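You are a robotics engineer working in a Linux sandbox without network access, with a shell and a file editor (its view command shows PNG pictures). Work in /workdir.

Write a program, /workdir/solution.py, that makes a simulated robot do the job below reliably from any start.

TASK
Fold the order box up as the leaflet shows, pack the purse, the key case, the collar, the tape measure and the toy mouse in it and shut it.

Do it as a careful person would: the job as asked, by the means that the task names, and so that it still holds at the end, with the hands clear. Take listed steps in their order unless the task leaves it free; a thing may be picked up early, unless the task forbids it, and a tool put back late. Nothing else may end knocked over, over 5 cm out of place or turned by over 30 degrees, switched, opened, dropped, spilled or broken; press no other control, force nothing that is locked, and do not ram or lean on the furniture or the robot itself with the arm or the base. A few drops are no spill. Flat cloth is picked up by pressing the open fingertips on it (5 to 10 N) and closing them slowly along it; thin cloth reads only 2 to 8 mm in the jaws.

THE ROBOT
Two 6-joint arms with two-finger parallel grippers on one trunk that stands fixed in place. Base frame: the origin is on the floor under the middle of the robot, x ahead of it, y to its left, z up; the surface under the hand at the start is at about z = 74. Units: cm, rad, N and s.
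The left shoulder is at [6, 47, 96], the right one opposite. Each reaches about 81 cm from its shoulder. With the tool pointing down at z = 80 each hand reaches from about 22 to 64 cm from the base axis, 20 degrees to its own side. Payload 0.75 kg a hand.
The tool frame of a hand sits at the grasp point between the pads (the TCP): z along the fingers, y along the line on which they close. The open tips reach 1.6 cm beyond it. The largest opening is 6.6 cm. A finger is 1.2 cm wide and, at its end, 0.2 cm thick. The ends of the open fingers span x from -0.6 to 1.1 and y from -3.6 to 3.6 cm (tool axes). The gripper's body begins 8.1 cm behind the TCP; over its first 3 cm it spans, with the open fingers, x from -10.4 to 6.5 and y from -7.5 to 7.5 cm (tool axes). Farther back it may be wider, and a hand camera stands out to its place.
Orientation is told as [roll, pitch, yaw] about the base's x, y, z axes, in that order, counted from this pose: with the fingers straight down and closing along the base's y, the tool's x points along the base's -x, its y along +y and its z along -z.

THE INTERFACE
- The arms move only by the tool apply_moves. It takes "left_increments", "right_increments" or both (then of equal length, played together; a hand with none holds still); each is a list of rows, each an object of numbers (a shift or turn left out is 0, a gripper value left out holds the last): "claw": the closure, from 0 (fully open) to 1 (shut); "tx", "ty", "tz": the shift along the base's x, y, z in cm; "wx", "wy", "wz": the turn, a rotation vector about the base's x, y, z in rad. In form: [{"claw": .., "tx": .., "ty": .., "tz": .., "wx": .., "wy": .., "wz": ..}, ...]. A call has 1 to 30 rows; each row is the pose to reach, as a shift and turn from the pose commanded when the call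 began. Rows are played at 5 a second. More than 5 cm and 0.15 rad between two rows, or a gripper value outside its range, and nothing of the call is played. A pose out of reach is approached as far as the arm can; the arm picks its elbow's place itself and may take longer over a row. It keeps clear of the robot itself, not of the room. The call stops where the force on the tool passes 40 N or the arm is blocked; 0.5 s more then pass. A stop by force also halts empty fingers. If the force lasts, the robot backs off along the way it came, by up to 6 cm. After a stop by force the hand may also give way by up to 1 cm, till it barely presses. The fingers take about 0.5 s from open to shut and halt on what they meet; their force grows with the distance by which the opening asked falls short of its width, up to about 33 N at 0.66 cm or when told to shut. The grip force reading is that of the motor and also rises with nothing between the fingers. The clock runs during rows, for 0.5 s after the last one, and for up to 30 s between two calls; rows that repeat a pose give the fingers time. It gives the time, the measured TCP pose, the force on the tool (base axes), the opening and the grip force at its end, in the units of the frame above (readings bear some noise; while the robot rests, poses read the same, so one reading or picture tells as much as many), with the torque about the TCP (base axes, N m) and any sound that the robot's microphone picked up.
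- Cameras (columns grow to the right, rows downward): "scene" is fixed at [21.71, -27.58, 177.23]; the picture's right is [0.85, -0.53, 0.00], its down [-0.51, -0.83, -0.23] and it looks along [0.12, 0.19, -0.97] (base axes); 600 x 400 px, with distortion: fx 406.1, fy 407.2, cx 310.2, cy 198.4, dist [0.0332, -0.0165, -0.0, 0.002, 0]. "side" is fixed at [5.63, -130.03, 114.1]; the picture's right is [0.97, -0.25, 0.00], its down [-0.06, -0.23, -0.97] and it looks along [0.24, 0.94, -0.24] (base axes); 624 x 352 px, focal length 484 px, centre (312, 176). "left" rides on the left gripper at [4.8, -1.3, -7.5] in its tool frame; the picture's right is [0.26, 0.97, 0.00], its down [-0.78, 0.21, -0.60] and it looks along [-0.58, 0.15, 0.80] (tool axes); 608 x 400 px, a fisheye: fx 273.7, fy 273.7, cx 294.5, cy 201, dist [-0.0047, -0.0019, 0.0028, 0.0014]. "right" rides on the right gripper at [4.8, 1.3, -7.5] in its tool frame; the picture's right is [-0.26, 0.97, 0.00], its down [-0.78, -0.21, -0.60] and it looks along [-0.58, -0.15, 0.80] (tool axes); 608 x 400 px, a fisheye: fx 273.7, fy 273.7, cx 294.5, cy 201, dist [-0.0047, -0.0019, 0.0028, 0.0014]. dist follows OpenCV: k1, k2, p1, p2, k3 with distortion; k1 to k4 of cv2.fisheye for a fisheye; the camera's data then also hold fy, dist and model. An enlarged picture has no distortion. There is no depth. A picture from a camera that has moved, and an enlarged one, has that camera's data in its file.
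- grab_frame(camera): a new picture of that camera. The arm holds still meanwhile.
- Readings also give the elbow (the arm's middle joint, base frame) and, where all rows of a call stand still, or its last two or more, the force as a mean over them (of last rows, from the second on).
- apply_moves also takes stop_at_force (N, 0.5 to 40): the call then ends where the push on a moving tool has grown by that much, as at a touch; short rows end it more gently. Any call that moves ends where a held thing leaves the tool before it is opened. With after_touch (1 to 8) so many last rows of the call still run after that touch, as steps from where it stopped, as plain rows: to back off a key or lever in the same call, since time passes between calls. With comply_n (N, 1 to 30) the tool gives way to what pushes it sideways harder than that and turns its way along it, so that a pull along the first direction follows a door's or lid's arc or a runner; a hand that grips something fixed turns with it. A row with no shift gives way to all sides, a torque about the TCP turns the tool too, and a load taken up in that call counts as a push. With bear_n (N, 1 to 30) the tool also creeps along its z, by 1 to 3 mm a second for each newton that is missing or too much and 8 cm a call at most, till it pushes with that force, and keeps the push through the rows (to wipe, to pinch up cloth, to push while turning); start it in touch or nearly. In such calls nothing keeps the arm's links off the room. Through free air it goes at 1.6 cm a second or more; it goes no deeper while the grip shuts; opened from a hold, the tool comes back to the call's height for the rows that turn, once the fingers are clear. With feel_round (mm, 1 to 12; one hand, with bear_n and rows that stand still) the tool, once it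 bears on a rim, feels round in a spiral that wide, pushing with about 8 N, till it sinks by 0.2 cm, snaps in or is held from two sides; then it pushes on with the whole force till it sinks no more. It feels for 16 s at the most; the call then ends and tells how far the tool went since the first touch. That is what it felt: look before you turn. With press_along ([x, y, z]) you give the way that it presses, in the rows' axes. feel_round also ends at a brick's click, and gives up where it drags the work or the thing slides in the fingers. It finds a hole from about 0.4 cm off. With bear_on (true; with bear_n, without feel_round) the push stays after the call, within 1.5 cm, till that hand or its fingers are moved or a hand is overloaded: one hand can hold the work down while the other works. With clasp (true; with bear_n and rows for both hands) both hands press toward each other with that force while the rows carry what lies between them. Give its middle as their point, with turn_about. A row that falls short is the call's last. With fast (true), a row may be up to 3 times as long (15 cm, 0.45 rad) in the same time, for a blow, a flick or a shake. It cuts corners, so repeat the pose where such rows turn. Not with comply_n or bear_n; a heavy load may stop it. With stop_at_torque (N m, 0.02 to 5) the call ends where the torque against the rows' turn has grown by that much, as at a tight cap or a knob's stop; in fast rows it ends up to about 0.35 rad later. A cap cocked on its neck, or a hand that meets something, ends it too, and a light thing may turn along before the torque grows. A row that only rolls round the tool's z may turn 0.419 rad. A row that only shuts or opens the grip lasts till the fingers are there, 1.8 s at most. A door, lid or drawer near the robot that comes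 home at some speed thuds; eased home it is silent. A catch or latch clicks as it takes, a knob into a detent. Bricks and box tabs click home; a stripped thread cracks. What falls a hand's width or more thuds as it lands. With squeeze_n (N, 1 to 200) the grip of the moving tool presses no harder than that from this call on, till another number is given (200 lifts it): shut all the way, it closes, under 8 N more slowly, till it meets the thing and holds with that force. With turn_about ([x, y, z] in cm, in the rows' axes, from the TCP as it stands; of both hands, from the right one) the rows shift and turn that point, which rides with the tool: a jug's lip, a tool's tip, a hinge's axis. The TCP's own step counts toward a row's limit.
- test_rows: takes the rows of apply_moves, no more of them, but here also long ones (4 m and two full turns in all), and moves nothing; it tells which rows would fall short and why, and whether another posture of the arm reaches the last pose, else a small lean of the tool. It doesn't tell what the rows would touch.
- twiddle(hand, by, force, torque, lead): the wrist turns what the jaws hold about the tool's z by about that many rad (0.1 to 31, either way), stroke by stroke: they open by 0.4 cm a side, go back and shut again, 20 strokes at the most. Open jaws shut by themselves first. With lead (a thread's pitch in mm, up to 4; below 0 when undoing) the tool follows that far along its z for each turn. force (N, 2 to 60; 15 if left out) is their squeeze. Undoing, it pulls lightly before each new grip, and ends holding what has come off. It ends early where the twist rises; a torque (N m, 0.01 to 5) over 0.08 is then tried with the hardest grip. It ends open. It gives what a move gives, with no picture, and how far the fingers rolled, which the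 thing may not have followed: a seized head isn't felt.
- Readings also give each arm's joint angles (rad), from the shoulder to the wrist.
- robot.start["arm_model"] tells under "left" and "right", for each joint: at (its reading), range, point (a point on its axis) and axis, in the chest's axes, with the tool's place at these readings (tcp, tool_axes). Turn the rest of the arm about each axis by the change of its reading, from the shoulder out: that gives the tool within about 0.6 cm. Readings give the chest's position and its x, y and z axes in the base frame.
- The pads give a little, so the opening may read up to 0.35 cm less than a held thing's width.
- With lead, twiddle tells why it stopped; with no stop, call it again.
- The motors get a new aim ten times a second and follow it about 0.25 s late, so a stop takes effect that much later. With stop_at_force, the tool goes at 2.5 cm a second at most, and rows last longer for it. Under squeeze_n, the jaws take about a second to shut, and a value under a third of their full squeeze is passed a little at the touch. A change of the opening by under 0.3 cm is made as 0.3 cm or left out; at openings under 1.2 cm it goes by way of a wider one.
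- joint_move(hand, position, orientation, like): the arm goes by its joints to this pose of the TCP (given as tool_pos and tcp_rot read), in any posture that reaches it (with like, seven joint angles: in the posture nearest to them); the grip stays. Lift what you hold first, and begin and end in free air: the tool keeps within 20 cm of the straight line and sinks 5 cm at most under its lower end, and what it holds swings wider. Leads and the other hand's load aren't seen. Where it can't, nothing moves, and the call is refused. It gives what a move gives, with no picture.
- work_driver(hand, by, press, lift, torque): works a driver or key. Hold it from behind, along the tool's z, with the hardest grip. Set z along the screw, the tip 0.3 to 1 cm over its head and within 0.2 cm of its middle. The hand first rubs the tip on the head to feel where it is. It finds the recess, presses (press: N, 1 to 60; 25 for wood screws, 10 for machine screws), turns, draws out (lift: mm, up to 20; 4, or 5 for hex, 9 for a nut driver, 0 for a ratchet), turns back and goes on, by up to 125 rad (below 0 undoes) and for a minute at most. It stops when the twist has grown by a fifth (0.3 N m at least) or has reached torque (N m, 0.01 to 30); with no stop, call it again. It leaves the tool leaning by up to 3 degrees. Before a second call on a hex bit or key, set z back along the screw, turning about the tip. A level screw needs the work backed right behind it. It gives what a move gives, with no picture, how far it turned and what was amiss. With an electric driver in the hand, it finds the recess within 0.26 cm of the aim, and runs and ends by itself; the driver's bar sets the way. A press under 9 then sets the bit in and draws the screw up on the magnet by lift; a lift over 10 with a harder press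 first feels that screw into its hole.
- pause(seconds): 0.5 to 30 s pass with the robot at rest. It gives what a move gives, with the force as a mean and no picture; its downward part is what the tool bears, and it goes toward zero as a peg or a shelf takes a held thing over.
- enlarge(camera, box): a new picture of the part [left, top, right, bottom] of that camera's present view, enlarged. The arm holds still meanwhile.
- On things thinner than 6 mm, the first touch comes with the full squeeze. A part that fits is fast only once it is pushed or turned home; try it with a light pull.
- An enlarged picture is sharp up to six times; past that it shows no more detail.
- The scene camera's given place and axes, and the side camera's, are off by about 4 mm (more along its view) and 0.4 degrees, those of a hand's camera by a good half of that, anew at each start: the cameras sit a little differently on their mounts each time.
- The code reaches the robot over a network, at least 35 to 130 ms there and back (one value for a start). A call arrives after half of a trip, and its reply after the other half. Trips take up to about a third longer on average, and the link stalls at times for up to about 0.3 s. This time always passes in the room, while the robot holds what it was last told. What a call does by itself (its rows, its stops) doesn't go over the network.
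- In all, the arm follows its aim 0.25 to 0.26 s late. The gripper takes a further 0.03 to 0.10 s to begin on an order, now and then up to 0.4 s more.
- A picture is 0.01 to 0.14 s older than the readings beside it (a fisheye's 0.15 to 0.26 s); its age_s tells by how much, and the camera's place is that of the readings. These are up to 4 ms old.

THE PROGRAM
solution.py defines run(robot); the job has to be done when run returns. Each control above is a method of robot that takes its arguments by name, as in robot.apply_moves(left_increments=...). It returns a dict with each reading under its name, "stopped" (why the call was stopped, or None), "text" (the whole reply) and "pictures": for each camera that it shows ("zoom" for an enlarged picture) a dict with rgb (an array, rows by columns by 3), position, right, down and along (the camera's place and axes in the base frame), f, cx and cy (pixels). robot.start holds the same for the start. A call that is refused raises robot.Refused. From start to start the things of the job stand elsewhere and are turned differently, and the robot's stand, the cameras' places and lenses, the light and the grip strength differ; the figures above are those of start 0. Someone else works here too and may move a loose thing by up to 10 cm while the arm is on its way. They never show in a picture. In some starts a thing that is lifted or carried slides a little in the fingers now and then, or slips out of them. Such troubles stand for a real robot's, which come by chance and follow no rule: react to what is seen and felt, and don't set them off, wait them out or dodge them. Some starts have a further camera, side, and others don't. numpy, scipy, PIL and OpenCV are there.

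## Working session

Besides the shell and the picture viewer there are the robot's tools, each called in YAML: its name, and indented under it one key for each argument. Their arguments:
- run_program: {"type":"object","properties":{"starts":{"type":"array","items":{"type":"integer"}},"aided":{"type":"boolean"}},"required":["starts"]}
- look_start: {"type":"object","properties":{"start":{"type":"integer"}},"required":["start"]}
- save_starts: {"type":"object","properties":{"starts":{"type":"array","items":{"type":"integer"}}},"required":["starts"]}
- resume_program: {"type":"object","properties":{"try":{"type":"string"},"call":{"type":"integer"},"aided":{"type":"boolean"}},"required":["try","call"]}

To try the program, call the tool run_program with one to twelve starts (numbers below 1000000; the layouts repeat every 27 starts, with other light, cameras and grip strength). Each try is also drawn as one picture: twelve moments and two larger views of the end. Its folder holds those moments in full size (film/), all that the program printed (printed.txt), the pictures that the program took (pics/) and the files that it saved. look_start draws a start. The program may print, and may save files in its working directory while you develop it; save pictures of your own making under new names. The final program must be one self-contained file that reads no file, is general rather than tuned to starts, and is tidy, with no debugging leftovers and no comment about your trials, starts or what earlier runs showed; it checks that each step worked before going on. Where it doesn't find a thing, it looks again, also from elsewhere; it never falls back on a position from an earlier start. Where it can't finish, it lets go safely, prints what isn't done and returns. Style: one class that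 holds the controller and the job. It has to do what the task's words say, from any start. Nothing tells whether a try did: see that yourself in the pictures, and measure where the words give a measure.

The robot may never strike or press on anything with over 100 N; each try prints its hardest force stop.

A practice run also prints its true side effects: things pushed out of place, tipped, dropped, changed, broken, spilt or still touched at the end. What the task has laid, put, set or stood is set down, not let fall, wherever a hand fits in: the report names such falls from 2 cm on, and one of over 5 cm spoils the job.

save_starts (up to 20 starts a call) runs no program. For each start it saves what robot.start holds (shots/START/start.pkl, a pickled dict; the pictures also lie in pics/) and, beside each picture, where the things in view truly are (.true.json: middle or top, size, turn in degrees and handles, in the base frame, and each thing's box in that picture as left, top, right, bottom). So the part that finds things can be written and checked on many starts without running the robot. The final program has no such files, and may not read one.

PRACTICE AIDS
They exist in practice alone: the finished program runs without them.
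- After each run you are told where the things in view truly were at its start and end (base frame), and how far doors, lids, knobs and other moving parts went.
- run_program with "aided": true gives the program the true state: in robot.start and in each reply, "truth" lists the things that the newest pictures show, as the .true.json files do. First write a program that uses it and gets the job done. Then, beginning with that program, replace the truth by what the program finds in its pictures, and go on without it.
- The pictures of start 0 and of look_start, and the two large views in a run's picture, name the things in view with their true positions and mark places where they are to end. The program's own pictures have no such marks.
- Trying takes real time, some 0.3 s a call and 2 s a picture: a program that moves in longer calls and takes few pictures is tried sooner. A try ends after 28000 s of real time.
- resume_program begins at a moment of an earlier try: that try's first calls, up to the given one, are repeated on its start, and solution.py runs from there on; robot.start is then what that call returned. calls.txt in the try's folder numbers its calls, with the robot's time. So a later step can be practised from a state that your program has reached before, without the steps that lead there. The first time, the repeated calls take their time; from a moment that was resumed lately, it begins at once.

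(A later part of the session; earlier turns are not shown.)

run_program:
  starts: [135,136,137,138,139,140,141,142,143,144,145,146]

```text
start 135: the program ran to its end; ended at 1361 s after 639 calls; force stops 0; side effects: none; picture: runs/110_start135/film.png
truly, at the start (base frame, cm): order box middle [34.2, -14.9, 74.1], turned 160.0 degrees; purse middle [45.5, 7.7, 74.9], turned -47.0 degrees; order box inside top [34.1, -15.1, 74.2], turned 160.0 degrees; key case middle [55.5, 11.6, 74.9], turned 132.0 degrees; collar middle [27.6, 8.1, 74.8], turned -20.0 degrees; tape measure middle [31.4, 16.1, 74.8], turned 159.0 degrees; toy mouse middle [38.3, 19.6, 74.9], turned -2.0 degrees; brass e type middle [36.8, 25.0, 75.1], turned -90.0 degrees; brass paw type middle [28.8, 25.0, 75.1], turned -90.0 degrees; brass s type middle [44.8, 25.0, 75.1], turned -90.0 degrees; brass h type middle [28.8, 30.5, 75.1], turned -90.0 degrees; order box right side middle [23.1, -10.9, 74.1], turned to -0.0 degrees (shut 90.0, open 0.0); order box back wall middle [30.3, -25.4, 74.1], turned to -0.0 degrees (shut 90.0, open 0.0); order box front wall middle [38.0, -4.5, 74.1], turned to -0.0 degrees (shut 90.0, open 0.0); thumb nut middle [28.8, 39.0, 74.8], turned -90.0 degrees; order box left side middle [45.2, -19.0, 74.1], turned to -0.0 degrees (shut 90.0, open 0.0)
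truly, at the end (base frame, cm): order box middle [39.3, 4.8, 74.1], turned -180.0 degrees; purse middle [34.4, 1.8, 75.1], turned 1.0 degrees; order box inside top [39.3, 4.7, 74.2], turned -180.0 degrees; key case middle [43.5, 1.7, 75.1], turned -179.0 degrees; collar middle [35.0, 7.7, 75.0], turned -9.0 degrees; tape measure middle [43.2, 7.9, 75.0], turned 165.0 degrees; toy mouse middle [39.2, 5.4, 75.1], turned 85.0 degrees; end stop middle [28.8, 48.2, 74.7], turned -90.0 degrees; thumb nut middle [28.8, 39.0, 74.8], turned -90.0 degrees; oil bottle middle [22.3, -68.3, 77.9], turned -90.0 degrees; brass h type middle [28.8, 30.5, 75.1], turned -90.0 degrees; type holder middle [42.8, 44.5, 76.0], turned -90.0 degrees; brass paw type middle [28.8, 25.0, 75.1], turned -90.0 degrees; dubbin tin middle [22.3, -75.5, 75.4], turned -90.0 degrees; brass e type middle [36.8, 25.0, 75.1], turned -90.0 degrees; brass s type middle [44.8, 25.0, 75.1], turned -90.0 degrees
truly, parts that move: order box right side turns from 90 (shut) to 0 (open) degrees: -0 at the start, -0 to 150.6 on the way, 89.8 at the end; order box back wall turns from 90 (shut) to 0 (open) degrees: -0 at the start, -0.3 to 90.5 on the way, 87.9 at the end; order box front wall turns from 90 (shut) to 0 (open) degrees: -0 at the start, -0.2 to 90.5 on the way, 89.5 at the end; order box left side turns from 90 (shut) to 0 (open) degrees: -0 at the start, -0 to 152.9 on the way, 89.9 at the end; order box lid flap turns from 90 (shut) to 0 (open) degrees: 0 at the start, 0 to 118.9 on the way, 86 at the end; order box left lid wing turns from 90 (shut) to 0 (open) degrees: 0 at the start, 0 to 166.2 on the way, 96.9 at the end; order box lid turns from 90 (shut) to 0 (open) degrees: 0 at the start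, -6.1 to 94 on the way, 94 at the end; order box right front ear turns from 90 (shut) to 0 (open) degrees: -0 at the start, -29.6 to 156.9 on the way, 89.6 at the end
Trying again, as the tape measure is not in the fingers.
The box is folded, packed and shut.

start 136: the program ran to its end; ended at 1405 s after 671 calls; force stops 0; side effects: none; picture: runs/110_start136/film.png
truly, at the start (base frame, cm): order box middle [41.8, -13.6, 74.1], turned 172.0 degrees; purse middle [39.9, 24.5, 74.9], turned 84.0 degrees; order box inside top [41.8, -13.7, 74.2], turned 172.0 degrees; key case middle [36.7, 15.0, 74.9], turned -86.0 degrees; collar middle [45.4, 12.2, 74.8], turned 109.0 degrees; tape measure middle [69.5, 20.0, 74.8], turned 81.0 degrees; toy mouse middle [56.5, 14.2, 74.9], turned 86.0 degrees; order box right side middle [30.1, -12.0, 74.1], turned to 0.0 degrees (shut 90.0, open 0.0); order box right front ear middle [31.7, -0.9, 74.1], turned to -0.0 degrees (shut 90.0, open 0.0); order box front wall middle [43.4, -2.5, 74.1], turned to -0.0 degrees (shut 90.0, open 0.0); order box wall top middle [43.8, 0.4, 74.1], turned to -0.0 degrees (shut 90.0, open 0.0); order box right back ear middle [28.6, -23.0, 74.1], turned to 0.0 degrees (shut 90.0, open 0.0); order box inner wall middle [44.2, 3.2, 74.1], turned to -0.0 degrees (shut 90.0, open 0.0); order box back wall middle [40.3, -24.7, 74.1], turned to -0.0 degrees (shut 90.0, open 0.0); order box left side middle [53.5, -15.2, 74.1], turned to 0.0 degrees (shut 90.0, open 0.0); brass e type middle [41.8, 30.0, 75.1], turned -90.0 degrees
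truly, at the end (base frame, cm): order box middle [38.3, 5.8, 74.1], turned -179.0 degrees; purse middle [33.5, 2.6, 75.1], turned 91.0 degrees; order box inside top [38.3, 5.7, 74.2], turned -179.0 degrees; key case middle [42.6, 2.6, 75.1], turned -179.0 degrees; collar middle [33.7, 8.8, 75.0], turned 118.0 degrees; tape measure middle [42.0, 8.8, 75.0], turned 78.0 degrees; toy mouse middle [37.8, 5.9, 75.1], turned 95.0 degrees; oil bottle middle [27.3, -63.3, 77.9], turned -90.0 degrees; thumb nut middle [33.8, 44.0, 74.8], turned -90.0 degrees; end stop middle [33.8, 53.2, 74.7], turned -90.0 degrees; brass h type middle [33.8, 35.5, 75.1], turned -90.0 degrees; brass paw type middle [33.8, 30.0, 75.1], turned -90.0 degrees; dubbin tin middle [27.3, -70.5, 75.4], turned -90.0 degrees; type holder middle [47.8, 49.5, 76.0], turned -90.0 degrees; brass e type middle [41.8, 30.0, 75.1], turned -90.0 degrees; brass s type middle [49.8, 30.0, 75.1], turned -90.0 degrees
truly, parts that move: order box right side turns from 90 (shut) to 0 (open) degrees: 0 at the start, 0 to 148.6 on the way, 89.7 at the end; order box right front ear turns from 90 (shut) to 0 (open) degrees: -0 at the start, -26.6 to 153.9 on the way, 89.6 at the end; order box front wall turns from 90 (shut) to 0 (open) degrees: -0 at the start, -0.2 to 90.5 on the way, 89.5 at the end; order box wall top turns from 90 (shut) to 0 (open) degrees: -0 at the start, -0.2 to 100.9 on the way, 88.2 at the end; order box right back ear turns from 90 (shut) to 0 (open) degrees: 0 at the start, -26.6 to 155.2 on the way, 89.5 at the end; order box inner wall turns from 90 (shut) to 0 (open) degrees: -0 at the start, -0 to 105.6 on the way, 91.1 at the end; order box back wall turns from 90 (shut) to 0 (open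) degrees: -0 at the start, -0.2 to 90.5 on the way, 87.9 at the end; order box left side turns from 90 (shut) to 0 (open) degrees: 0 at the start, 0 to 150.9 on the way, 89.9 at the end
The box is folded, packed and shut.

start 137: the program ran to its end; ended at 1429 s after 691 calls; force stops 0; side effects: none; picture: runs/110_start137/film.png
truly, at the start (base frame, cm): order box middle [31.0, -14.0, 74.1], turned 178.0 degrees; purse middle [32.9, 9.6, 74.9], turned 117.0 degrees; order box inside top [31.0, -14.1, 74.2], turned 178.0 degrees; key case middle [53.1, 6.6, 74.9], turned -153.0 degrees; collar middle [33.8, 1.6, 75.0], turned -94.0 degrees; tape measure middle [57.3, -8.4, 74.8], turned -54.0 degrees; toy mouse middle [24.0, 9.2, 74.9], turned -5.0 degrees; order box left back ear middle [42.4, -25.5, 74.1], turned to 0.0 degrees (shut 90.0, open 0.0); order box back wall middle [30.6, -25.1, 74.1], turned to -0.0 degrees (shut 90.0, open 0.0); order box left side middle [42.8, -14.4, 74.1], turned to 0.0 degrees (shut 90.0, open 0.0); brass paw type middle [28.8, 15.0, 75.1], turned -90.0 degrees; order box lid middle [30.2, -35.9, 74.1], turned to -0.0 degrees (shut 90.0, open 0.0); order box left lid wing middle [41.1, -36.7, 74.1], turned to 0.0 degrees (shut 90.0, open 0.0); brass h type middle [28.8, 20.5, 75.1], turned -90.0 degrees; order box left front ear middle [43.2, -3.2, 74.1], turned to 0.0 degrees (shut 90.0, open 0.0); order box front wall middle [31.4, -2.8, 74.1], turned to -0.0 degrees (shut 90.0, open 0.0)
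truly, at the end (base frame, cm): order box middle [38.9, 5.4, 74.1], turned -179.0 degrees; purse middle [33.8, 2.1, 75.1], turned -179.0 degrees; order box inside top [38.9, 5.3, 74.2], turned -179.0 degrees; key case middle [43.2, 1.9, 75.1], turned -179.0 degrees; collar middle [34.3, 8.1, 75.0], turned -83.0 degrees; tape measure middle [43.0, 8.2, 75.0], turned -27.0 degrees; toy mouse middle [38.7, 5.8, 75.1], turned -90.0 degrees; end stop middle [28.8, 38.2, 74.7], turned -90.0 degrees; thumb nut middle [28.8, 29.0, 74.8], turned -90.0 degrees; type holder middle [42.8, 34.5, 76.0], turned -90.0 degrees; oil bottle middle [22.3, -78.3, 77.9], turned -90.0 degrees; brass h type middle [28.8, 20.5, 75.1], turned -90.0 degrees; brass paw type middle [28.8, 15.0, 75.1], turned -90.0 degrees; order box wall top middle [38.7, 13.6, 79.5], turned to 88.4 degrees (shut 90.0, open 0.0); order box right front ear middle [32.5, 13.5, 76.8], turned to 89.6 degrees (shut 90.0, open 0.0); brass e type middle [36.8, 15.0, 75.1], turned -90.0 degrees
truly, parts that move: order box left back ear turns from 90 (shut) to 0 (open) degrees: 0 at the start, -32.1 to 153.8 on the way, 89.5 at the end; order box back wall turns from 90 (shut) to 0 (open) degrees: -0 at the start, -0.3 to 90.5 on the way, 87.9 at the end; order box left side turns from 90 (shut) to 0 (open) degrees: 0 at the start, 0 to 151.2 on the way, 89.9 at the end; order box lid turns from 90 (shut) to 0 (open) degrees: -0 at the start, -2.7 to 94.2 on the way, 94.2 at the end; order box left lid wing turns from 90 (shut) to 0 (open) degrees: 0 at the start, 0 to 168.2 on the way, 98.2 at the end; order box left front ear turns from 90 (shut) to 0 (open) degrees: 0 at the start, -32.2 to 153 on the way, 89.6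 at the end; order box front wall turns from 90 (shut) to 0 (open) degrees: -0 at the start, -0.2 to 90.5 on the way, 89.5 at the end; order box lid flap turns from 90 (shut) to 0 (open) degrees: 0 at the start, 0 to 123.7 on the way, 85.7 at the end
Trying again, as the key case is not in the fingers.
The box is folded, packed and shut.

start 138: the program ran to its end; ended at 1521 s after 730 calls; force stops 0; side effects: none; picture: runs/110_start138/film.png
truly, at the start (base frame, cm): order box middle [45.4, -16.3, 74.1], turned 158.0 degrees; purse middle [25.3, -0.6, 74.9], turned -91.0 degrees; order box inside top [45.4, -16.4, 74.2], turned 158.0 degrees; key case middle [36.3, 4.8, 74.9], turned -8.0 degrees; collar middle [40.8, 20.3, 74.8], turned -110.0 degrees; tape measure middle [42.3, 12.5, 74.8], turned 33.0 degrees; toy mouse middle [51.5, 21.5, 74.9], turned -121.0 degrees; order box right side middle [34.5, -11.9, 74.1], turned to -0.0 degrees (shut 90.0, open 0.0); order box right front ear middle [38.6, -1.6, 74.1], turned to -0.0 degrees (shut 90.0, open 0.0); order box right back ear middle [30.4, -22.2, 74.1], turned to 0.0 degrees (shut 90.0, open 0.0); order box front wall middle [49.6, -5.9, 74.1], turned to -0.0 degrees (shut 90.0, open 0.0); brass paw type middle [28.8, 30.0, 75.1], turned -90.0 degrees; brass e type middle [36.8, 30.0, 75.1], turned -90.0 degrees; order box wall top middle [50.7, -3.2, 74.1], turned to -0.0 degrees (shut 90.0, open 0.0); order box back wall middle [41.3, -26.7, 74.1], turned to -0.0 degrees (shut 90.0, open 0.0); order box inner wall middle [51.8, -0.5, 74.1], turned to -0.0 degrees (shut 90.0, open 0.0)
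truly, at the end (base frame, cm): order box middle [38.2, 5.3, 74.1], turned -179.0 degrees; purse middle [32.9, 2.4, 75.1], turned 2.0 degrees; order box inside top [38.2, 5.2, 74.2], turned -179.0 degrees; key case middle [42.6, 2.4, 75.1], turned 1.0 degrees; collar middle [33.2, 8.3, 75.0], turned -109.0 degrees; tape measure middle [42.5, 8.7, 75.0], turned 45.0 degrees; toy mouse middle [37.9, 5.7, 75.1], turned -89.0 degrees; thumb nut middle [28.8, 44.0, 74.8], turned -90.0 degrees; oil bottle middle [22.3, -63.3, 77.9], turned -90.0 degrees; end stop middle [28.8, 53.2, 74.7], turned -90.0 degrees; brass h type middle [28.8, 35.5, 75.1], turned -90.0 degrees; brass paw type middle [28.8, 30.0, 75.1], turned -90.0 degrees; type holder middle [42.8, 49.5, 76.0], turned -90.0 degrees; dubbin tin middle [22.3, -70.5, 75.4], turned -90.0 degrees; brass e type middle [36.8, 30.0, 75.1], turned -90.0 degrees; brass s type middle [44.8, 30.0, 75.1], turned -90.0 degrees
truly, parts that move: order box right side turns from 90 (shut) to 0 (open) degrees: -0 at the start, -0 to 152.1 on the way, 89.8 at the end; order box right front ear turns from 90 (shut) to 0 (open) degrees: -0 at the start, -37.3 to 156.8 on the way, 89.6 at the end; order box right back ear turns from 90 (shut) to 0 (open) degrees: 0 at the start, -37.2 to 154.6 on the way, 89.5 at the end; order box front wall turns from 90 (shut) to 0 (open) degrees: -0 at the start, -0.2 to 90.5 on the way, 89.5 at the end; order box wall top turns from 90 (shut) to 0 (open) degrees: -0 at the start, -0.2 to 99.6 on the way, 87.6 at the end; order box back wall turns from 90 (shut) to 0 (open) degrees: -0 at the start, -0.3 to 90.5 on the way, 87.9 at the end; order box inner wall turns from 90 (shut) to 0 (open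) degrees: -0 at the start, -0.3 to 106 on the way, 91.7 at the end; order box lid flap turns from 90 (shut) to 0 (open) degrees: 0 at the start, 0 to 121.6 on the way, 85.9 at the end
Trying again, as the key case is not in the fingers.
The box is folded, packed and shut.

start 139: the program ran to its end; ended at 1278 s after 600 calls; force stops 0; side effects: none; picture: runs/110_start139/film.png
truly, at the start (base frame, cm): order box middle [42.6, -7.2, 74.1], turned 177.0 degrees; purse middle [69.6, 16.9, 74.9], turned -94.0 degrees; order box inside top [42.6, -7.3, 74.2], turned 177.0 degrees; key case middle [57.1, 29.5, 74.9], turned 137.0 degrees; collar middle [30.9, 17.5, 74.8], turned 144.0 degrees; tape measure middle [48.4, 18.5, 74.8], turned -140.0 degrees; toy mouse middle [58.8, 14.4, 74.9], turned -17.0 degrees; order box right side middle [30.8, -6.6, 74.1], turned to 0.0 degrees (shut 90.0, open 0.0); order box right front ear middle [31.4, 4.5, 74.1], turned to -0.0 degrees (shut 90.0, open 0.0); order box right back ear middle [30.3, -17.7, 74.1], turned to 0.0 degrees (shut 90.0, open 0.0); order box front wall middle [43.2, 4.0, 74.1], turned to -0.0 degrees (shut 90.0, open 0.0); order box back wall middle [42.0, -18.4, 74.1], turned to -0.0 degrees (shut 90.0, open 0.0); order box wall top middle [43.3, 6.9, 74.1], turned to -0.0 degrees (shut 90.0, open 0.0); order box inner wall middle [43.5, 9.8, 74.1], turned to -0.0 degrees (shut 90.0, open 0.0); order box left side middle [54.4, -7.8, 74.1], turned to 0.0 degrees (shut 90.0, open 0.0); brass paw type middle [33.8, 30.0, 75.1], turned -90.0 degrees
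truly, at the end (base frame, cm): order box middle [39.0, 4.7, 74.1], turned -180.0 degrees; purse middle [34.1, 1.2, 75.1], turned -93.0 degrees; order box inside top [39.0, 4.6, 74.2], turned -180.0 degrees; key case middle [43.6, 1.4, 75.1], turned -179.0 degrees; collar middle [34.2, 7.4, 75.0], turned 136.0 degrees; tape measure middle [43.1, 7.4, 75.0], turned -139.0 degrees; toy mouse middle [38.7, 4.6, 75.1], turned -90.0 degrees; oil bottle middle [27.3, -63.3, 77.9], turned -90.0 degrees; thumb nut middle [33.8, 44.0, 74.8], turned -90.0 degrees; end stop middle [33.8, 53.2, 74.7], turned -90.0 degrees; brass h type middle [33.8, 35.5, 75.1], turned -90.0 degrees; brass paw type middle [33.8, 30.0, 75.1], turned -90.0 degrees; dubbin tin middle [27.3, -70.5, 75.4], turned -90.0 degrees; type holder middle [47.8, 49.5, 76.0], turned -90.0 degrees; brass e type middle [41.8, 30.0, 75.1], turned -90.0 degrees; brass s type middle [49.8, 30.0, 75.1], turned -90.0 degrees
truly, parts that move: order box right side turns from 90 (shut) to 0 (open) degrees: 0 at the start, 0 to 150.7 on the way, 89.8 at the end; order box right front ear turns from 90 (shut) to 0 (open) degrees: -0 at the start, -30.3 to 154.3 on the way, 89.6 at the end; order box right back ear turns from 90 (shut) to 0 (open) degrees: 0 at the start, -30.2 to 152 on the way, 89.5 at the end; order box front wall turns from 90 (shut) to 0 (open) degrees: -0 at the start, -0.2 to 90.5 on the way, 89.5 at the end; order box back wall turns from 90 (shut) to 0 (open) degrees: -0 at the start, -0.3 to 90.5 on the way, 87.9 at the end; order box wall top turns from 90 (shut) to 0 (open) degrees: -0 at the start, -0.3 to 101 on the way, 87.7 at the end; order box inner wall turns from 90 (shut) to 0 (open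) degrees: -0 at the start, -0.2 to 105.6 on the way, 91.5 at the end; order box left side turns from 90 (shut) to 0 (open) degrees: 0 at the start, 0 to 150.4 on the way, 89.8 at the end
The box is folded, packed and shut.

start 140: the program ran to its end; ended at 1273 s after 625 calls; force stops 2, the hardest at 48 N; side effects: none; picture: runs/110_start140/film.png
truly, at the start (base frame, cm): order box middle [41.1, -21.2, 74.1], turned -159.0 degrees; purse middle [60.4, 11.0, 74.9], turned 95.0 degrees; order box inside top [41.1, -21.3, 74.2], turned -159.0 degrees; key case middle [41.7, 9.3, 74.9], turned -105.0 degrees; collar middle [49.9, 8.3, 74.8], turned 105.0 degrees; tape measure middle [31.2, 8.1, 74.8], turned -33.0 degrees; toy mouse middle [54.0, 0.8, 74.9], turned 112.0 degrees; brass paw type middle [33.8, 25.0, 75.1], turned -90.0 degrees; brass e type middle [41.8, 25.0, 75.1], turned -90.0 degrees; brass h type middle [33.8, 30.5, 75.1], turned -90.0 degrees; brass s type middle [49.8, 25.0, 75.1], turned -90.0 degrees; order box right side middle [30.1, -25.5, 74.1], turned to -0.0 degrees (shut 90.0, open 0.0); order box front wall middle [37.0, -10.8, 74.1], turned to -0.0 degrees (shut 90.0, open 0.0); order box wall top middle [36.0, -8.1, 74.1], turned to -0.0 degrees (shut 90.0, open 0.0); order box right front ear middle [26.1, -15.1, 74.1], turned to -0.0 degrees (shut 90.0, open 0.0); order box back wall middle [45.1, -31.6, 74.1], turned to -0.0 degrees (shut 90.0, open 0.0)
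truly, at the end (base frame, cm): order box middle [38.4, 11.3, 74.1], turned 172.0 degrees; purse middle [32.8, 8.5, 75.1], turned 83.0 degrees; order box inside top [38.3, 11.2, 74.2], turned 172.0 degrees; key case middle [41.5, 7.4, 75.1], turned 173.0 degrees; collar middle [33.8, 14.9, 75.0], turned 88.0 degrees; tape measure middle [42.9, 13.5, 75.0], turned -51.0 degrees; toy mouse middle [37.6, 11.0, 75.1], turned 86.0 degrees; end stop middle [33.8, 48.2, 74.7], turned -90.0 degrees; thumb nut middle [33.8, 39.0, 74.8], turned -90.0 degrees; oil bottle middle [27.3, -68.3, 77.9], turned -90.0 degrees; brass h type middle [33.8, 30.5, 75.1], turned -90.0 degrees; type holder middle [47.8, 44.5, 76.0], turned -90.0 degrees; brass paw type middle [33.8, 25.0, 75.1], turned -90.0 degrees; dubbin tin middle [27.3, -75.5, 75.4], turned -90.0 degrees; order box right front ear middle [33.5, 20.3, 76.7], turned to 89.6 degrees (shut 90.0, open 0.0); order box wall top middle [39.5, 19.5, 79.5], turned to 95.3 degrees (shut 90.0, open 0.0)
truly, parts that move: order box right side turns from 90 (shut) to 0 (open) degrees: -0 at the start, -0 to 151.6 on the way, 89.8 at the end; order box front wall turns from 90 (shut) to 0 (open) degrees: -0 at the start, -0.2 to 90.5 on the way, 89.5 at the end; order box wall top turns from 90 (shut) to 0 (open) degrees: -0 at the start, -0.2 to 99.3 on the way, 95.3 at the end; order box right front ear turns from 90 (shut) to 0 (open) degrees: -0 at the start, -34.9 to 154.9 on the way, 89.6 at the end; order box back wall turns from 90 (shut) to 0 (open) degrees: -0 at the start, -0.2 to 90.6 on the way, 58.2 at the end; order box right lid wing turns from 90 (shut) to 0 (open) degrees: 0 at the start, -0.1 to 160.2 on the way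, 94 at the end; order box right back ear turns from 90 (shut) to 0 (open) degrees: 0 at the start, -34.8 to 156.5 on the way, 89.5 at the end; order box inner wall turns from 90 (shut) to 0 (open) degrees: -0 at the start, -0.1 to 98.2 on the way, 83.9 at the end
Trying again, as a move was stopped: stopped in row 8 (left hand): the force on the tool passed its limit at 48 N (the readings are from after the stop); the commanded pose is now the measured one.
Trying again, as a move was stopped: stopped in row 10 (right hand): the force on the tool passed its limit at 40 N (the readings are from after the stop); the commanded pose is now the measured one.
Stopped, as the box is not to be seen. Still to do: shut the lid.

start 141: the program ran to its end; ended at 1166 s after 547 calls; force stops 0; side effects: none; picture: runs/110_start141/film.png
truly, at the start (base frame, cm): order box middle [42.3, -2.1, 74.1], turned 154.0 degrees; purse middle [38.2, 23.8, 74.9], turned -11.0 degrees; order box inside top [42.3, -2.2, 74.2], turned 154.0 degrees; key case middle [46.1, 27.0, 74.9], turned -85.0 degrees; collar middle [22.9, 27.3, 74.8], turned 101.0 degrees; tape measure middle [54.2, 28.5, 74.8], turned 172.0 degrees; toy mouse middle [54.2, 20.9, 74.9], turned -70.0 degrees; brass e type middle [36.8, 35.0, 75.1], turned -90.0 degrees; brass s type middle [44.8, 35.0, 75.1], turned -90.0 degrees; brass paw type middle [28.8, 35.0, 75.1], turned -90.0 degrees; brass h type middle [28.8, 40.5, 75.1], turned -90.0 degrees; thumb nut middle [28.8, 49.0, 74.8], turned -90.0 degrees; order box right back ear middle [26.9, -6.8, 74.1], turned to 0.0 degrees (shut 90.0, open 0.0); type holder middle [42.8, 54.5, 76.0], turned -90.0 degrees; order box right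 side middle [31.7, 3.1, 74.1], turned to -0.0 degrees (shut 90.0, open 0.0); order box back wall middle [37.4, -12.1, 74.1], turned to -0.0 degrees (shut 90.0, open 0.0)
truly, at the end (base frame, cm): order box middle [39.0, 5.3, 74.1], turned -179.0 degrees; purse middle [34.0, 2.1, 75.1], turned 1.0 degrees; order box inside top [39.1, 5.2, 74.2], turned -179.0 degrees; key case middle [43.3, 1.9, 75.1], turned 1.0 degrees; collar middle [34.2, 7.9, 75.0], turned 102.0 degrees; tape measure middle [42.8, 8.1, 75.0], turned -157.0 degrees; toy mouse middle [38.7, 5.2, 75.1], turned -91.0 degrees; oil bottle middle [22.3, -58.3, 77.9], turned -90.0 degrees; thumb nut middle [28.8, 49.0, 74.8], turned -90.0 degrees; brass h type middle [28.8, 40.5, 75.1], turned -90.0 degrees; brass paw type middle [28.8, 35.0, 75.1], turned -90.0 degrees; dubbin tin middle [22.3, -65.5, 75.4], turned -90.0 degrees; end stop middle [28.8, 58.2, 74.7], turned -90.0 degrees; brass e type middle [36.8, 35.0, 75.1], turned -90.0 degrees; type holder middle [42.8, 54.5, 76.0], turned -90.0 degrees; brass s type middle [44.8, 35.0, 75.1], turned -90.0 degrees
truly, parts that move: order box right back ear turns from 90 (shut) to 0 (open) degrees: 0 at the start, -28.5 to 153.1 on the way, 89.5 at the end; order box right side turns from 90 (shut) to 0 (open) degrees: -0 at the start, -0 to 150.4 on the way, 89.8 at the end; order box back wall turns from 90 (shut) to 0 (open) degrees: -0 at the start, -0.3 to 90.5 on the way, 87.9 at the end; order box right front ear turns from 90 (shut) to 0 (open) degrees: -0 at the start, -28.6 to 153.3 on the way, 89.6 at the end; order box wall top turns from 90 (shut) to 0 (open) degrees: -0 at the start, -0.2 to 99.4 on the way, 87.7 at the end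; order box front wall turns from 90 (shut) to 0 (open) degrees: -0 at the start, -0.2 to 90.5 on the way, 89.5 at the end; order box inner wall turns from 90 (shut) to 0 (open) degrees: -0 at the start, -0.2 to 105.6 on the way, 91.5 at the end; order box left front ear turns from 90 (shut) to 0 (open) degrees: -0 at the start, -32 to 152.6 on the way, 89.6 at the end
The box is folded, packed and shut.

start 142: the program ran to its end; ended at 1293 s after 620 calls; force stops 0; side effects: none; picture: runs/110_start142/film.png
truly, at the start (base frame, cm): order box middle [34.5, -16.6, 74.1], turned 163.0 degrees; purse middle [34.1, 12.8, 74.9], turned -177.0 degrees; order box inside top [34.5, -16.7, 74.2], turned 163.0 degrees; key case middle [61.1, 8.1, 74.9], turned -131.0 degrees; collar middle [27.3, 1.3, 75.0], turned 4.0 degrees; tape measure middle [25.8, 10.2, 74.8], turned 127.0 degrees; toy mouse middle [50.9, 8.7, 74.9], turned 6.0 degrees; brass e type middle [36.8, 20.0, 75.1], turned -90.0 degrees; brass s type middle [44.8, 20.0, 75.1], turned -90.0 degrees; brass paw type middle [28.8, 20.0, 75.1], turned -90.0 degrees; brass h type middle [28.8, 25.5, 75.1], turned -90.0 degrees; order box inner wall middle [39.6, -0.3, 74.1], turned to 0.0 degrees (shut 90.0, open 0.0); order box wall top middle [38.7, -3.1, 74.1], turned to -0.0 degrees (shut 90.0, open 0.0); thumb nut middle [28.8, 34.0, 74.8], turned -90.0 degrees; order box back wall middle [31.2, -27.2, 74.1], turned to -0.0 degrees (shut 90.0, open 0.0); order box front wall middle [37.8, -5.9, 74.1], turned to -0.0 degrees (shut 90.0, open 0.0)
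truly, at the end (base frame, cm): order box middle [38.6, 5.7, 74.1], turned -179.0 degrees; purse middle [33.4, 2.4, 75.1], turned 91.0 degrees; order box inside top [38.6, 5.5, 74.2], turned -179.0 degrees; key case middle [42.8, 2.7, 75.1], turned -180.0 degrees; collar middle [33.9, 8.7, 75.0], turned -9.0 degrees; tape measure middle [42.2, 8.7, 75.0], turned -161.0 degrees; toy mouse middle [38.3, 6.1, 75.1], turned 93.0 degrees; end stop middle [28.8, 43.2, 74.7], turned -90.0 degrees; thumb nut middle [28.8, 34.0, 74.8], turned -90.0 degrees; type holder middle [42.8, 39.5, 76.0], turned -90.0 degrees; oil bottle middle [22.3, -73.3, 77.9], turned -90.0 degrees; brass h type middle [28.8, 25.5, 75.1], turned -90.0 degrees; brass paw type middle [28.8, 20.0, 75.1], turned -90.0 degrees; brass e type middle [36.8, 20.0, 75.1], turned -90.0 degrees; dubbin tin middle [22.3, -80.5, 75.4], turned -90.0 degrees; order box wall top middle [38.5, 13.9, 79.5], turned to 87.9 degrees (shut 90.0, open 0.0)
truly, parts that move: order box inner wall turns from 90 (shut) to 0 (open) degrees: 0 at the start, -0.2 to 104.1 on the way, 91.3 at the end; order box wall top turns from 90 (shut) to 0 (open) degrees: -0 at the start, -0.2 to 99.9 on the way, 87.9 at the end; order box back wall turns from 90 (shut) to 0 (open) degrees: -0 at the start, -0.3 to 90.5 on the way, 87.9 at the end; order box front wall turns from 90 (shut) to 0 (open) degrees: -0 at the start, -0.2 to 90.5 on the way, 89.5 at the end; order box left side turns from 90 (shut) to 0 (open) degrees: -0 at the start, -0 to 152.7 on the way, 89.9 at the end; order box lid flap turns from 90 (shut) to 0 (open) degrees: 0 at the start, 0 to 124.1 on the way, 86.2 at the end; order box lid turns from 90 (shut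) to 0 (open) degrees: 0 at the start, -8.8 to 93.8 on the way, 93.8 at the end; order box left lid wing turns from 90 (shut) to 0 (open) degrees: 0 at the start, 0 to 168.1 on the way, 98.1 at the end
The box is folded, packed and shut.

start 143: the program ran to its end; ended at 1278 s after 598 calls; force stops 0; side effects: none; picture: runs/110_start143/film.png
truly, at the start (base frame, cm): order box middle [35.6, -26.8, 74.1], turned -149.0 degrees; purse middle [24.8, 12.1, 74.9], turned 122.0 degrees; order box inside top [35.6, -26.9, 74.2], turned -149.0 degrees; key case middle [36.4, 0.9, 74.9], turned 31.0 degrees; collar middle [25.7, 2.5, 74.8], turned -122.0 degrees; tape measure middle [50.7, 11.5, 74.8], turned 25.0 degrees; toy mouse middle [38.0, 12.0, 74.9], turned 65.0 degrees; order box front wall middle [29.9, -17.2, 74.1], turned to -0.0 degrees (shut 90.0, open 0.0); order box wall top middle [28.4, -14.7, 74.1], turned to -0.0 degrees (shut 90.0, open 0.0); order box left side middle [45.7, -20.8, 74.1], turned to -0.0 degrees (shut 90.0, open 0.0); order box left front ear middle [40.0, -11.2, 74.1], turned to -0.0 degrees (shut 90.0, open 0.0); order box inner wall middle [26.9, -12.2, 74.1], turned to -0.0 degrees (shut 90.0, open 0.0); brass paw type middle [28.8, 20.0, 75.1], turned -90.0 degrees; brass e type middle [36.8, 20.0, 75.1], turned -90.0 degrees; order box right side middle [25.4, -32.9, 74.1], turned to -0.0 degrees (shut 90.0, open 0.0); order box right front ear middle [19.8, -23.3, 74.1], turned to -0.0 degrees (shut 90.0, open 0.0)
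truly, at the end (base frame, cm): order box middle [38.4, 5.3, 74.1], turned -179.0 degrees; purse middle [33.5, 2.1, 75.1], turned -179.0 degrees; order box inside top [38.4, 5.1, 74.2], turned -179.0 degrees; key case middle [42.7, 2.0, 75.1], turned 0.0 degrees; collar middle [33.9, 8.3, 75.0], turned -110.0 degrees; tape measure middle [42.3, 8.4, 75.0], turned 21.0 degrees; toy mouse middle [38.0, 5.6, 75.1], turned 93.0 degrees; end stop middle [28.8, 43.2, 74.7], turned -90.0 degrees; thumb nut middle [28.8, 34.0, 74.8], turned -90.0 degrees; type holder middle [42.8, 39.5, 76.0], turned -90.0 degrees; oil bottle middle [22.3, -73.3, 77.9], turned -90.0 degrees; brass h type middle [28.8, 25.5, 75.1], turned -90.0 degrees; brass paw type middle [28.8, 20.0, 75.1], turned -90.0 degrees; brass e type middle [36.8, 20.0, 75.1], turned -90.0 degrees; dubbin tin middle [22.3, -80.5, 75.4], turned -90.0 degrees; order box wall top middle [38.3, 13.5, 79.5], turned to 87.4 degrees (shut 90.0, open 0.0)
truly, parts that move: order box front wall turns from 90 (shut) to 0 (open) degrees: -0 at the start, -0.2 to 90.5 on the way, 89.5 at the end; order box wall top turns from 90 (shut) to 0 (open) degrees: -0 at the start, -0.1 to 101 on the way, 87.4 at the end; order box left side turns from 90 (shut) to 0 (open) degrees: -0 at the start, -0 to 151.2 on the way, 89.9 at the end; order box left front ear turns from 90 (shut) to 0 (open) degrees: -0 at the start, -32.3 to 152.4 on the way, 89.6 at the end; order box inner wall turns from 90 (shut) to 0 (open) degrees: -0 at the start, -0 to 106.2 on the way, 91.8 at the end; order box right side turns from 90 (shut) to 0 (open) degrees: -0 at the start, -0 to 149.8 on the way, 89.8 at the end; order box right front ear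 turns from 90 (shut) to 0 (open) degrees: -0 at the start, -27.7 to 156 on the way, 89.6 at the end; order box right back ear turns from 90 (shut) to 0 (open) degrees: 0 at the start, -27.7 to 153.7 on the way, 89.5 at the end
Trying again, as the tape measure is not in the fingers.
The box is folded, packed and shut.

start 144: the program ran to its end; ended at 176 s after 98 calls; force stops 0; side effects: none; picture: runs/110_start144/film.png
truly, at the start (base frame, cm): order box middle [32.7, -17.2, 74.1], turned 160.0 degrees; purse middle [41.8, 8.5, 74.9], turned -178.0 degrees; order box inside top [32.7, -17.3, 74.2], turned 160.0 degrees; key case middle [43.4, 18.1, 74.9], turned 5.0 degrees; collar middle [25.2, 20.1, 74.8], turned -68.0 degrees; tape measure middle [57.0, 13.1, 74.8], turned -50.0 degrees; toy mouse middle [56.8, 0.8, 74.9], turned -140.0 degrees; order box left side middle [43.8, -21.2, 74.1], turned to -0.0 degrees (shut 90.0, open 0.0); order box front wall middle [36.5, -6.6, 74.1], turned to -0.0 degrees (shut 90.0, open 0.0); order box left front ear middle [47.6, -10.7, 74.1], turned to -0.0 degrees (shut 90.0, open 0.0); order box wall top middle [37.5, -3.9, 74.1], turned to -0.0 degrees (shut 90.0, open 0.0); order box inner wall middle [38.5, -1.2, 74.1], turned to -0.0 degrees (shut 90.0, open 0.0); order box back wall middle [28.9, -27.7, 74.1], turned to -0.0 degrees (shut 90.0, open 0.0); order box left back ear middle [40.0, -31.6, 74.1], turned to 0.0 degrees (shut 90.0, open 0.0); order box right side middle [21.6, -13.1, 74.1], turned to -0.0 degrees (shut 90.0, open 0.0); order box right front ear middle [25.5, -2.7, 74.1], turned to -0.0 degrees (shut 90.0, open 0.0)
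truly, at the end (base frame, cm): order box middle [32.3, -17.4, 74.1], turned 160.0 degrees; purse middle [51.7, 20.4, 74.9], turned -169.0 degrees; order box inside top [32.2, -17.6, 74.2], turned 160.0 degrees; key case middle [43.4, 18.1, 74.9], turned 5.0 degrees; collar middle [25.2, 20.1, 74.8], turned -68.0 degrees; tape measure middle [57.0, 13.1, 74.8], turned -50.0 degrees; toy mouse middle [62.0, 3.1, 74.9], turned -151.0 degrees; thumb nut middle [28.8, 44.0, 74.8], turned -90.0 degrees; oil bottle middle [22.3, -63.3, 77.9], turned -90.0 degrees; end stop middle [28.8, 53.2, 74.7], turned -90.0 degrees; order box lid flap middle [21.4, -47.9, 74.1], turned to -0.0 degrees (shut 90.0, open 0.0); brass h type middle [28.8, 35.5, 75.1], turned -90.0 degrees; order box left lid wing middle [35.0, -42.2, 74.1], turned to 0.0 degrees (shut 90.0, open 0.0); order box lid middle [24.9, -38.1, 74.1], turned to 0.0 degrees (shut 90.0, open 0.0); brass paw type middle [28.8, 30.0, 75.1], turned -90.0 degrees; type holder middle [42.8, 49.5, 76.0], turned -90.0 degrees
truly, parts that move: order box left side turns from 90 (shut) to 0 (open) degrees: -0 at the start, -0 to -0 on the way, 0 at the end; order box front wall turns from 90 (shut) to 0 (open) degrees: -0 at the start, -0.1 to -0 on the way, 0 at the end; order box left front ear turns from 90 (shut) to 0 (open) degrees: -0 at the start, -0 to 0.1 on the way, 0.1 at the end; order box wall top turns from 90 (shut) to 0 (open) degrees: -0 at the start, -0.1 to -0 on the way, -0.1 at the end; order box inner wall turns from 90 (shut) to 0 (open) degrees: -0 at the start, -0 to 0.2 on the way, 0.1 at the end; order box back wall turns from 90 (shut) to 0 (open) degrees: -0 at the start, -0 to -0 on the way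, 0 at the end; order box left back ear turns from 90 (shut) to 0 (open) degrees: 0 at the start, 0 to 0.1 on the way, 0.1 at the end; order box right side turns from 90 (shut) to 0 (open) degrees: -0 at the start, -0 to -0 on the way, 0 at the end
Trying again, as the toy mouse is not in the fingers.
Trying again, as no hand reaches the toy mouse at [62.  3.].
Trying again, as no hand reaches the toy mouse at [62.  3.].
Trying again, as no hand reaches the toy mouse at [62.  3.].
Trying again, as no hand reaches the toy mouse at [62.  3.].
Trying again, as no hand reaches the toy mouse at [62.  3.].
Trying again, as no hand reaches the toy mouse at [62.  3.].
Trying again, as no hand reaches the toy mouse at [62.  3.].
Trying again, as no hand reaches the toy mouse at [62.  3.].
Trying again, as no hand reaches the toy mouse at [62.  3.].
Stopped, as the toy mouse is not out of the way. Still to do: make room, start the creases, raise the sides, turn the ears in, lock the front wall, fold the wings and the flap, raise the back, pack the goods, shut the lid.

start 145: the program ran to its end; ended at 1422 s after 667 calls; force stops 0; side effects: none; picture: runs/110_start145/film.png
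truly, at the start (base frame, cm): order box middle [39.5, -10.9, 74.1], turned 166.0 degrees; purse middle [46.9, 8.0, 75.1], turned -111.0 degrees; order box inside top [39.5, -11.0, 74.2], turned 166.0 degrees; key case middle [23.3, 6.6, 74.9], turned 50.0 degrees; collar middle [25.8, 14.6, 74.8], turned -56.0 degrees; tape measure middle [38.3, 14.9, 74.8], turned -147.0 degrees; toy mouse middle [49.2, 19.6, 74.9], turned -99.0 degrees; brass h type middle [28.8, 25.5, 75.1], turned -90.0 degrees; brass e type middle [36.8, 20.0, 75.1], turned -90.0 degrees; brass paw type middle [28.8, 20.0, 75.1], turned -90.0 degrees; thumb nut middle [28.8, 34.0, 74.8], turned -90.0 degrees; brass s type middle [44.8, 20.0, 75.1], turned -90.0 degrees; order box right side middle [28.0, -8.0, 74.1], turned to -0.0 degrees (shut 90.0, open 0.0); type holder middle [42.8, 39.5, 76.0], turned -90.0 degrees; end stop middle [28.8, 43.2, 74.7], turned -90.0 degrees; order box right back ear middle [25.4, -18.8, 74.1], turned to 0.0 degrees (shut 90.0, open 0.0)
truly, at the end (base frame, cm): order box middle [38.4, 5.7, 74.1], turned -179.0 degrees; purse middle [33.2, 2.3, 75.1], turned -179.0 degrees; order box inside top [38.4, 5.6, 74.2], turned -179.0 degrees; key case middle [42.4, 2.3, 75.1], turned 2.0 degrees; collar middle [33.4, 8.2, 75.0], turned -56.0 degrees; tape measure middle [41.9, 8.6, 75.0], turned -146.0 degrees; toy mouse middle [37.9, 5.8, 75.1], turned -87.0 degrees; end stop middle [28.8, 43.2, 74.7], turned -90.0 degrees; thumb nut middle [28.8, 34.0, 74.8], turned -90.0 degrees; oil bottle middle [22.3, -73.3, 77.9], turned -90.0 degrees; type holder middle [42.8, 39.5, 76.0], turned -90.0 degrees; brass h type middle [28.8, 25.5, 75.1], turned -90.0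 degrees; brass paw type middle [28.8, 20.0, 75.1], turned -90.0 degrees; dubbin tin middle [22.3, -80.5, 75.4], turned -90.0 degrees; brass e type middle [36.8, 20.0, 75.1], turned -90.0 degrees; order box wall top middle [38.2, 14.0, 79.5], turned to 87.6 degrees (shut 90.0, open 0.0)
truly, parts that move: order box right side turns from 90 (shut) to 0 (open) degrees: -0 at the start, -0 to 149.3 on the way, 89.8 at the end; order box right back ear turns from 90 (shut) to 0 (open) degrees: 0 at the start, -27.7 to 154.8 on the way, 89.5 at the end; order box lid flap turns from 90 (shut) to 0 (open) degrees: 0 at the start, 0 to 119.3 on the way, 86 at the end; order box lid turns from 90 (shut) to 0 (open) degrees: 0 at the start, -3.9 to 93.9 on the way, 93.9 at the end; order box right lid wing turns from 90 (shut) to 0 (open) degrees: 0 at the start, 0 to 160.7 on the way, 94.4 at the end; order box right front ear turns from 90 (shut) to 0 (open) degrees: -0 at the start, -27.7 to 156.6 on the way, 89.6 at the end; order box front wall turns from 90 (shut) to 0 (open) degrees: -0 at the start, -0.2 to 90.7 on the way, 89.5 at the end; order box wall top turns from 90 (shut) to 0 (open) degrees: -0 at the start, -0.2 to 101.5 on the way, 87.6 at the end
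The box is folded, packed and shut.

start 146: the program ran to its end; ended at 1361 s after 638 calls; force stops 0; side effects: type e tipped; type e was pushed out of place; picture: runs/110_start146/film.png
truly, at the start (base frame, cm): order box middle [42.0, -13.2, 74.1], turned 174.0 degrees; purse middle [30.1, 19.1, 74.9], turned 159.0 degrees; order box inside top [41.9, -13.4, 74.2], turned 174.0 degrees; key case middle [60.1, 8.2, 74.9], turned 128.0 degrees; collar middle [39.5, 12.8, 74.8], turned -150.0 degrees; tape measure middle [29.3, 7.9, 74.8], turned -112.0 degrees; toy mouse middle [51.6, 15.4, 74.9], turned 7.0 degrees; order box right side middle [30.2, -11.9, 74.1], turned to 0.0 degrees (shut 90.0, open 0.0); order box front wall middle [43.2, -2.1, 74.1], turned to -0.0 degrees (shut 90.0, open 0.0); order box back wall middle [40.7, -24.3, 74.1], turned to -0.0 degrees (shut 90.0, open 0.0); order box wall top middle [43.5, 0.8, 74.1], turned to -0.0 degrees (shut 90.0, open 0.0); order box right front ear middle [31.5, -0.9, 74.1], turned to -0.0 degrees (shut 90.0, open 0.0); order box left side middle [53.7, -14.5, 74.1], turned to 0.0 degrees (shut 90.0, open 0.0); order box right back ear middle [29.0, -23.0, 74.1], turned to 0.0 degrees (shut 90.0, open 0.0); order box inner wall middle [43.8, 3.7, 74.1], turned to -0.0 degrees (shut 90.0, open 0.0); order box left front ear middle [54.9, -3.5, 74.1], turned to -0.0 degrees (shut 90.0, open 0.0)
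truly, at the end (base frame, cm): order box middle [38.5, 4.4, 74.1], turned -179.0 degrees; purse middle [30.1, 19.1, 74.9], turned 159.0 degrees; order box inside top [38.5, 4.3, 74.2], turned -179.0 degrees; key case middle [60.1, 8.2, 74.9], turned 128.0 degrees; collar middle [47.6, 19.9, 74.8], turned -140.0 degrees; tape measure middle [53.7, 15.8, 74.8], turned -102.0 degrees; toy mouse middle [37.8, 5.1, 75.1], turned 92.0 degrees; end stop middle [28.8, 48.2, 74.7], turned -90.0 degrees; thumb nut middle [28.8, 39.0, 74.8], turned -90.0 degrees; oil bottle middle [22.3, -68.3, 77.9], turned -90.0 degrees; brass h type middle [28.8, 30.5, 75.1], turned -90.0 degrees; type holder middle [42.8, 44.5, 76.0], turned -90.0 degrees; brass paw type middle [28.8, 25.0, 75.1], turned -90.0 degrees; dubbin tin middle [22.3, -75.5, 75.4], turned -90.0 degrees; brass e type middle [36.6, 25.7, 74.6], turned -89.0 degrees; order box lid flap middle [39.0, -21.1, 89.0], turned to 66.6 degrees (shut 90.0, open 0.0)
truly, parts that move: order box right side turns from 90 (shut) to 0 (open) degrees: 0 at the start, 0 to 150.4 on the way, 89.7 at the end; order box front wall turns from 90 (shut) to 0 (open) degrees: -0 at the start, -0.2 to 90.5 on the way, 89.5 at the end; order box back wall turns from 90 (shut) to 0 (open) degrees: -0 at the start, -0.4 to 90.5 on the way, 34.2 at the end; order box wall top turns from 90 (shut) to 0 (open) degrees: -0 at the start, -0.1 to 101.5 on the way, 88.3 at the end; order box right front ear turns from 90 (shut) to 0 (open) degrees: -0 at the start, -28.8 to 154.7 on the way, 89.6 at the end; order box left side turns from 90 (shut) to 0 (open) degrees: 0 at the start, 0 to 150 on the way, 89.3 at the end; order box right back ear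 turns from 90 (shut) to 0 (open) degrees: 0 at the start, -28.7 to 151.8 on the way, 86.4 at the end; order box inner wall turns from 90 (shut) to 0 (open) degrees: -0 at the start, -0.2 to 107.2 on the way, 90.9 at the end
Trying again, as the toy mouse is not in the fingers.
Trying again, as the left hand does not reach [60.8  8.9 76. ].
Trying again, as the left hand does not reach [60.8  8.9 76. ].
Trying again, as the left hand does not reach [60.8  8.9 76. ].
Trying again, as the left hand does not reach [60.8  8.9 76. ].
Trying again, as the left hand does not reach [60.8  8.9 76. ].
Trying again, as the left hand does not reach [60.8  8.8 76. ].
Trying again, as the left hand does not reach [60.8  8.9 76. ].
Trying again, as the left hand does not reach [60.8  8.9 76. ].
Trying again, as the left hand does not reach [60.8  8.8 76. ].
Trying again, as the left hand does not reach [60.8  8.8 76. ].
Stopped, as the key case is not in the box. Still to do: pack the goods, shut the lid.
```

View /workdir/runs/110_start146/film.png

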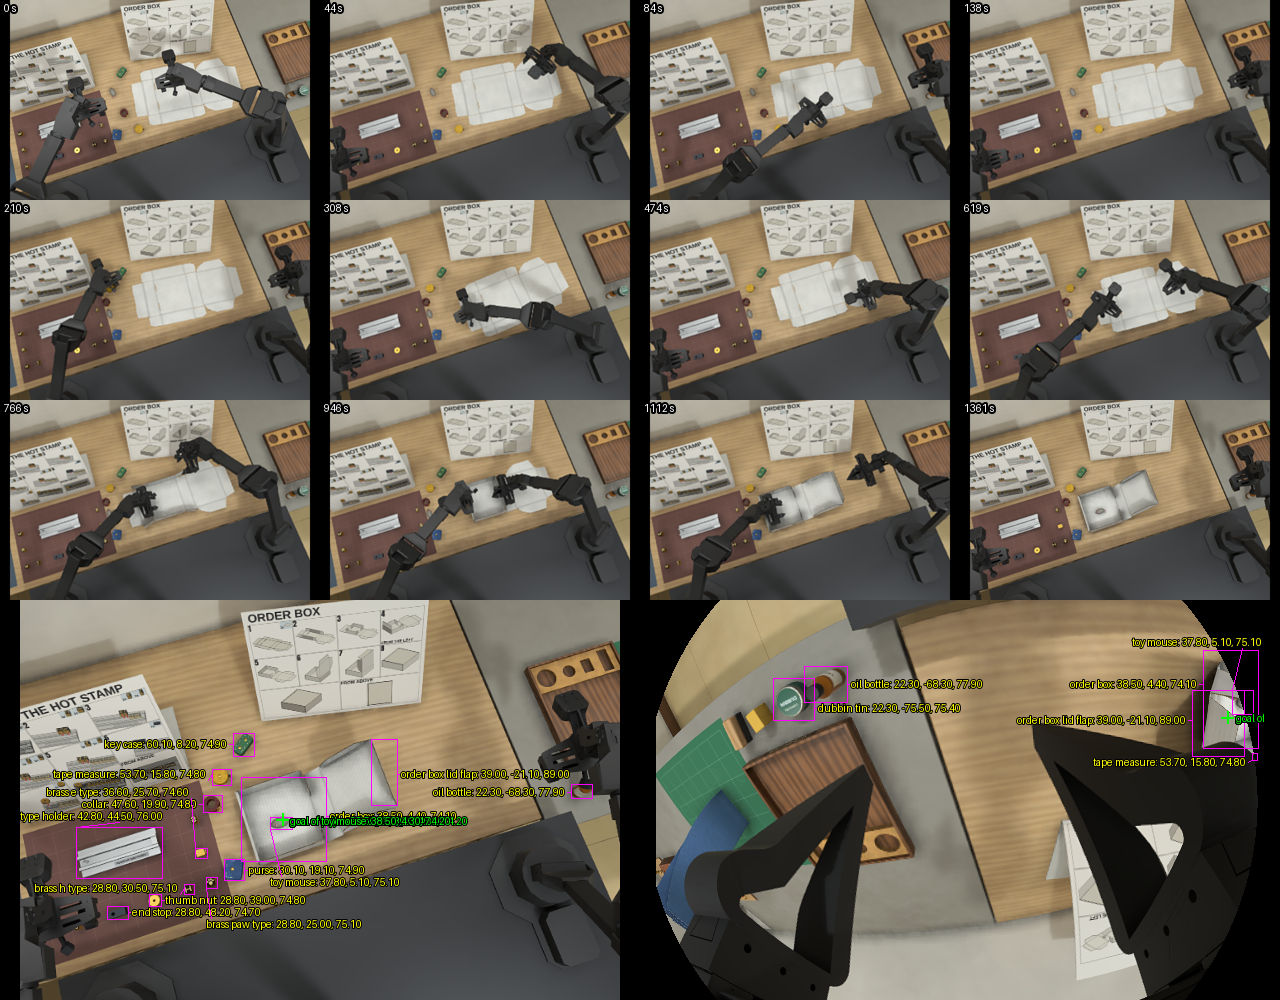

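```bash
cd /workdir; for s in 140 144 146; do ls runs/110_start$s | tr '\n' ' '; ls runs/110_start$s/pics | wc -l; done; tail -32 runs/110_start140/calls.txt | cut -c1-150; cat dev/mont.py
```

```text
calls.txt film film.png pics printed.txt solution.py 288
calls.txt film film.png pics printed.txt solution.py 86
calls.txt film film.png pics printed.txt solution.py 286
594 1222.8 s apply_moves
595 1224.8 s apply_moves
596 1227.4 s apply_moves
597 1229.5 s apply_moves
598 1230.8 s apply_moves
599 1231.6 s apply_moves
600 1232.8 s apply_moves
601 1233.5 s joint_move
602 1234.3 s joint_move
603 1239.1 s apply_moves
604 1239.2 s enlarge
605 1239.6 s enlarge
606 1244.2 s apply_moves
607 1245.4 s apply_moves
608 1247.0 s apply_moves
609 1250.1 s apply_moves
610 1251.7 s apply_moves
611 1256.9 s apply_moves
612 1259.4 s apply_moves
613 1261.8 s apply_moves
614 1262.6 s apply_moves
615 1263.3 s apply_moves
616 1264.8 s apply_moves
617 1265.6 s joint_move
618 1266.4 s joint_move
619 1271.4 s apply_moves
620 1271.5 s enlarge
621 1271.9 s enlarge
622 1272.0 s grab_frame
623 1272.1 s enlarge
624 1272.5 s grab_frame
625 1272.7 s enlarge
#!/usr/bin/env python3
# mont.py run [cols] [scale] [selection...]  -> dev/v.png
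import sys,glob,cv2,numpy as np,os
run=sorted(glob.glob(f'/workdir/runs/*{sys.argv[1]}_*'))[-1] if not os.path.isdir(sys.argv[1]) else sys.argv[1]
cols=int(sys.argv[2]); sc=float(sys.argv[3])
fs=[f for f in sorted(glob.glob(run+'/pics/*.png'),key=lambda f:int(os.path.basename(f).split('_')[0])) if not os.path.basename(f).startswith('000')]
sel=sys.argv[4:]
if sel:
    out=[]
    for s in sel:
        if ':' in s:
            a=[int(x) if x else None for x in s.split(':')]; out+=fs[slice(*a)]
        elif s.lstrip('-').isdigit(): out.append(fs[int(s)])
        else: out+=sorted(glob.glob(run+'/'+s))
    fs=out
W,H=int(610*sc),int(400*sc); ims=[]
for f in fs:
    im=cv2.imread(f); k=min(W/im.shape[1],H/im.shape[0]); im=cv2.resize(im,None,fx=k,fy=k,interpolation=cv2.INTER_AREA)
    t=np.zeros((H,W,3),np.uint8); t[:im.shape[0],:im.shape[1]]=im[:H,:W]
    cv2.putText(t,os.path.basename(f)[:-4],(3,14),0,0.45,(0,0,255),1); ims.append(t)
while len(ims)%cols: ims.append(np.zeros((H,W,3),np.uint8))
cv2.imwrite('/workdir/dev/v.png',np.vstack([np.hstack(ims[i:i+cols]) for i in range(0,len(ims),cols)]))
print(run,len(fs))
```

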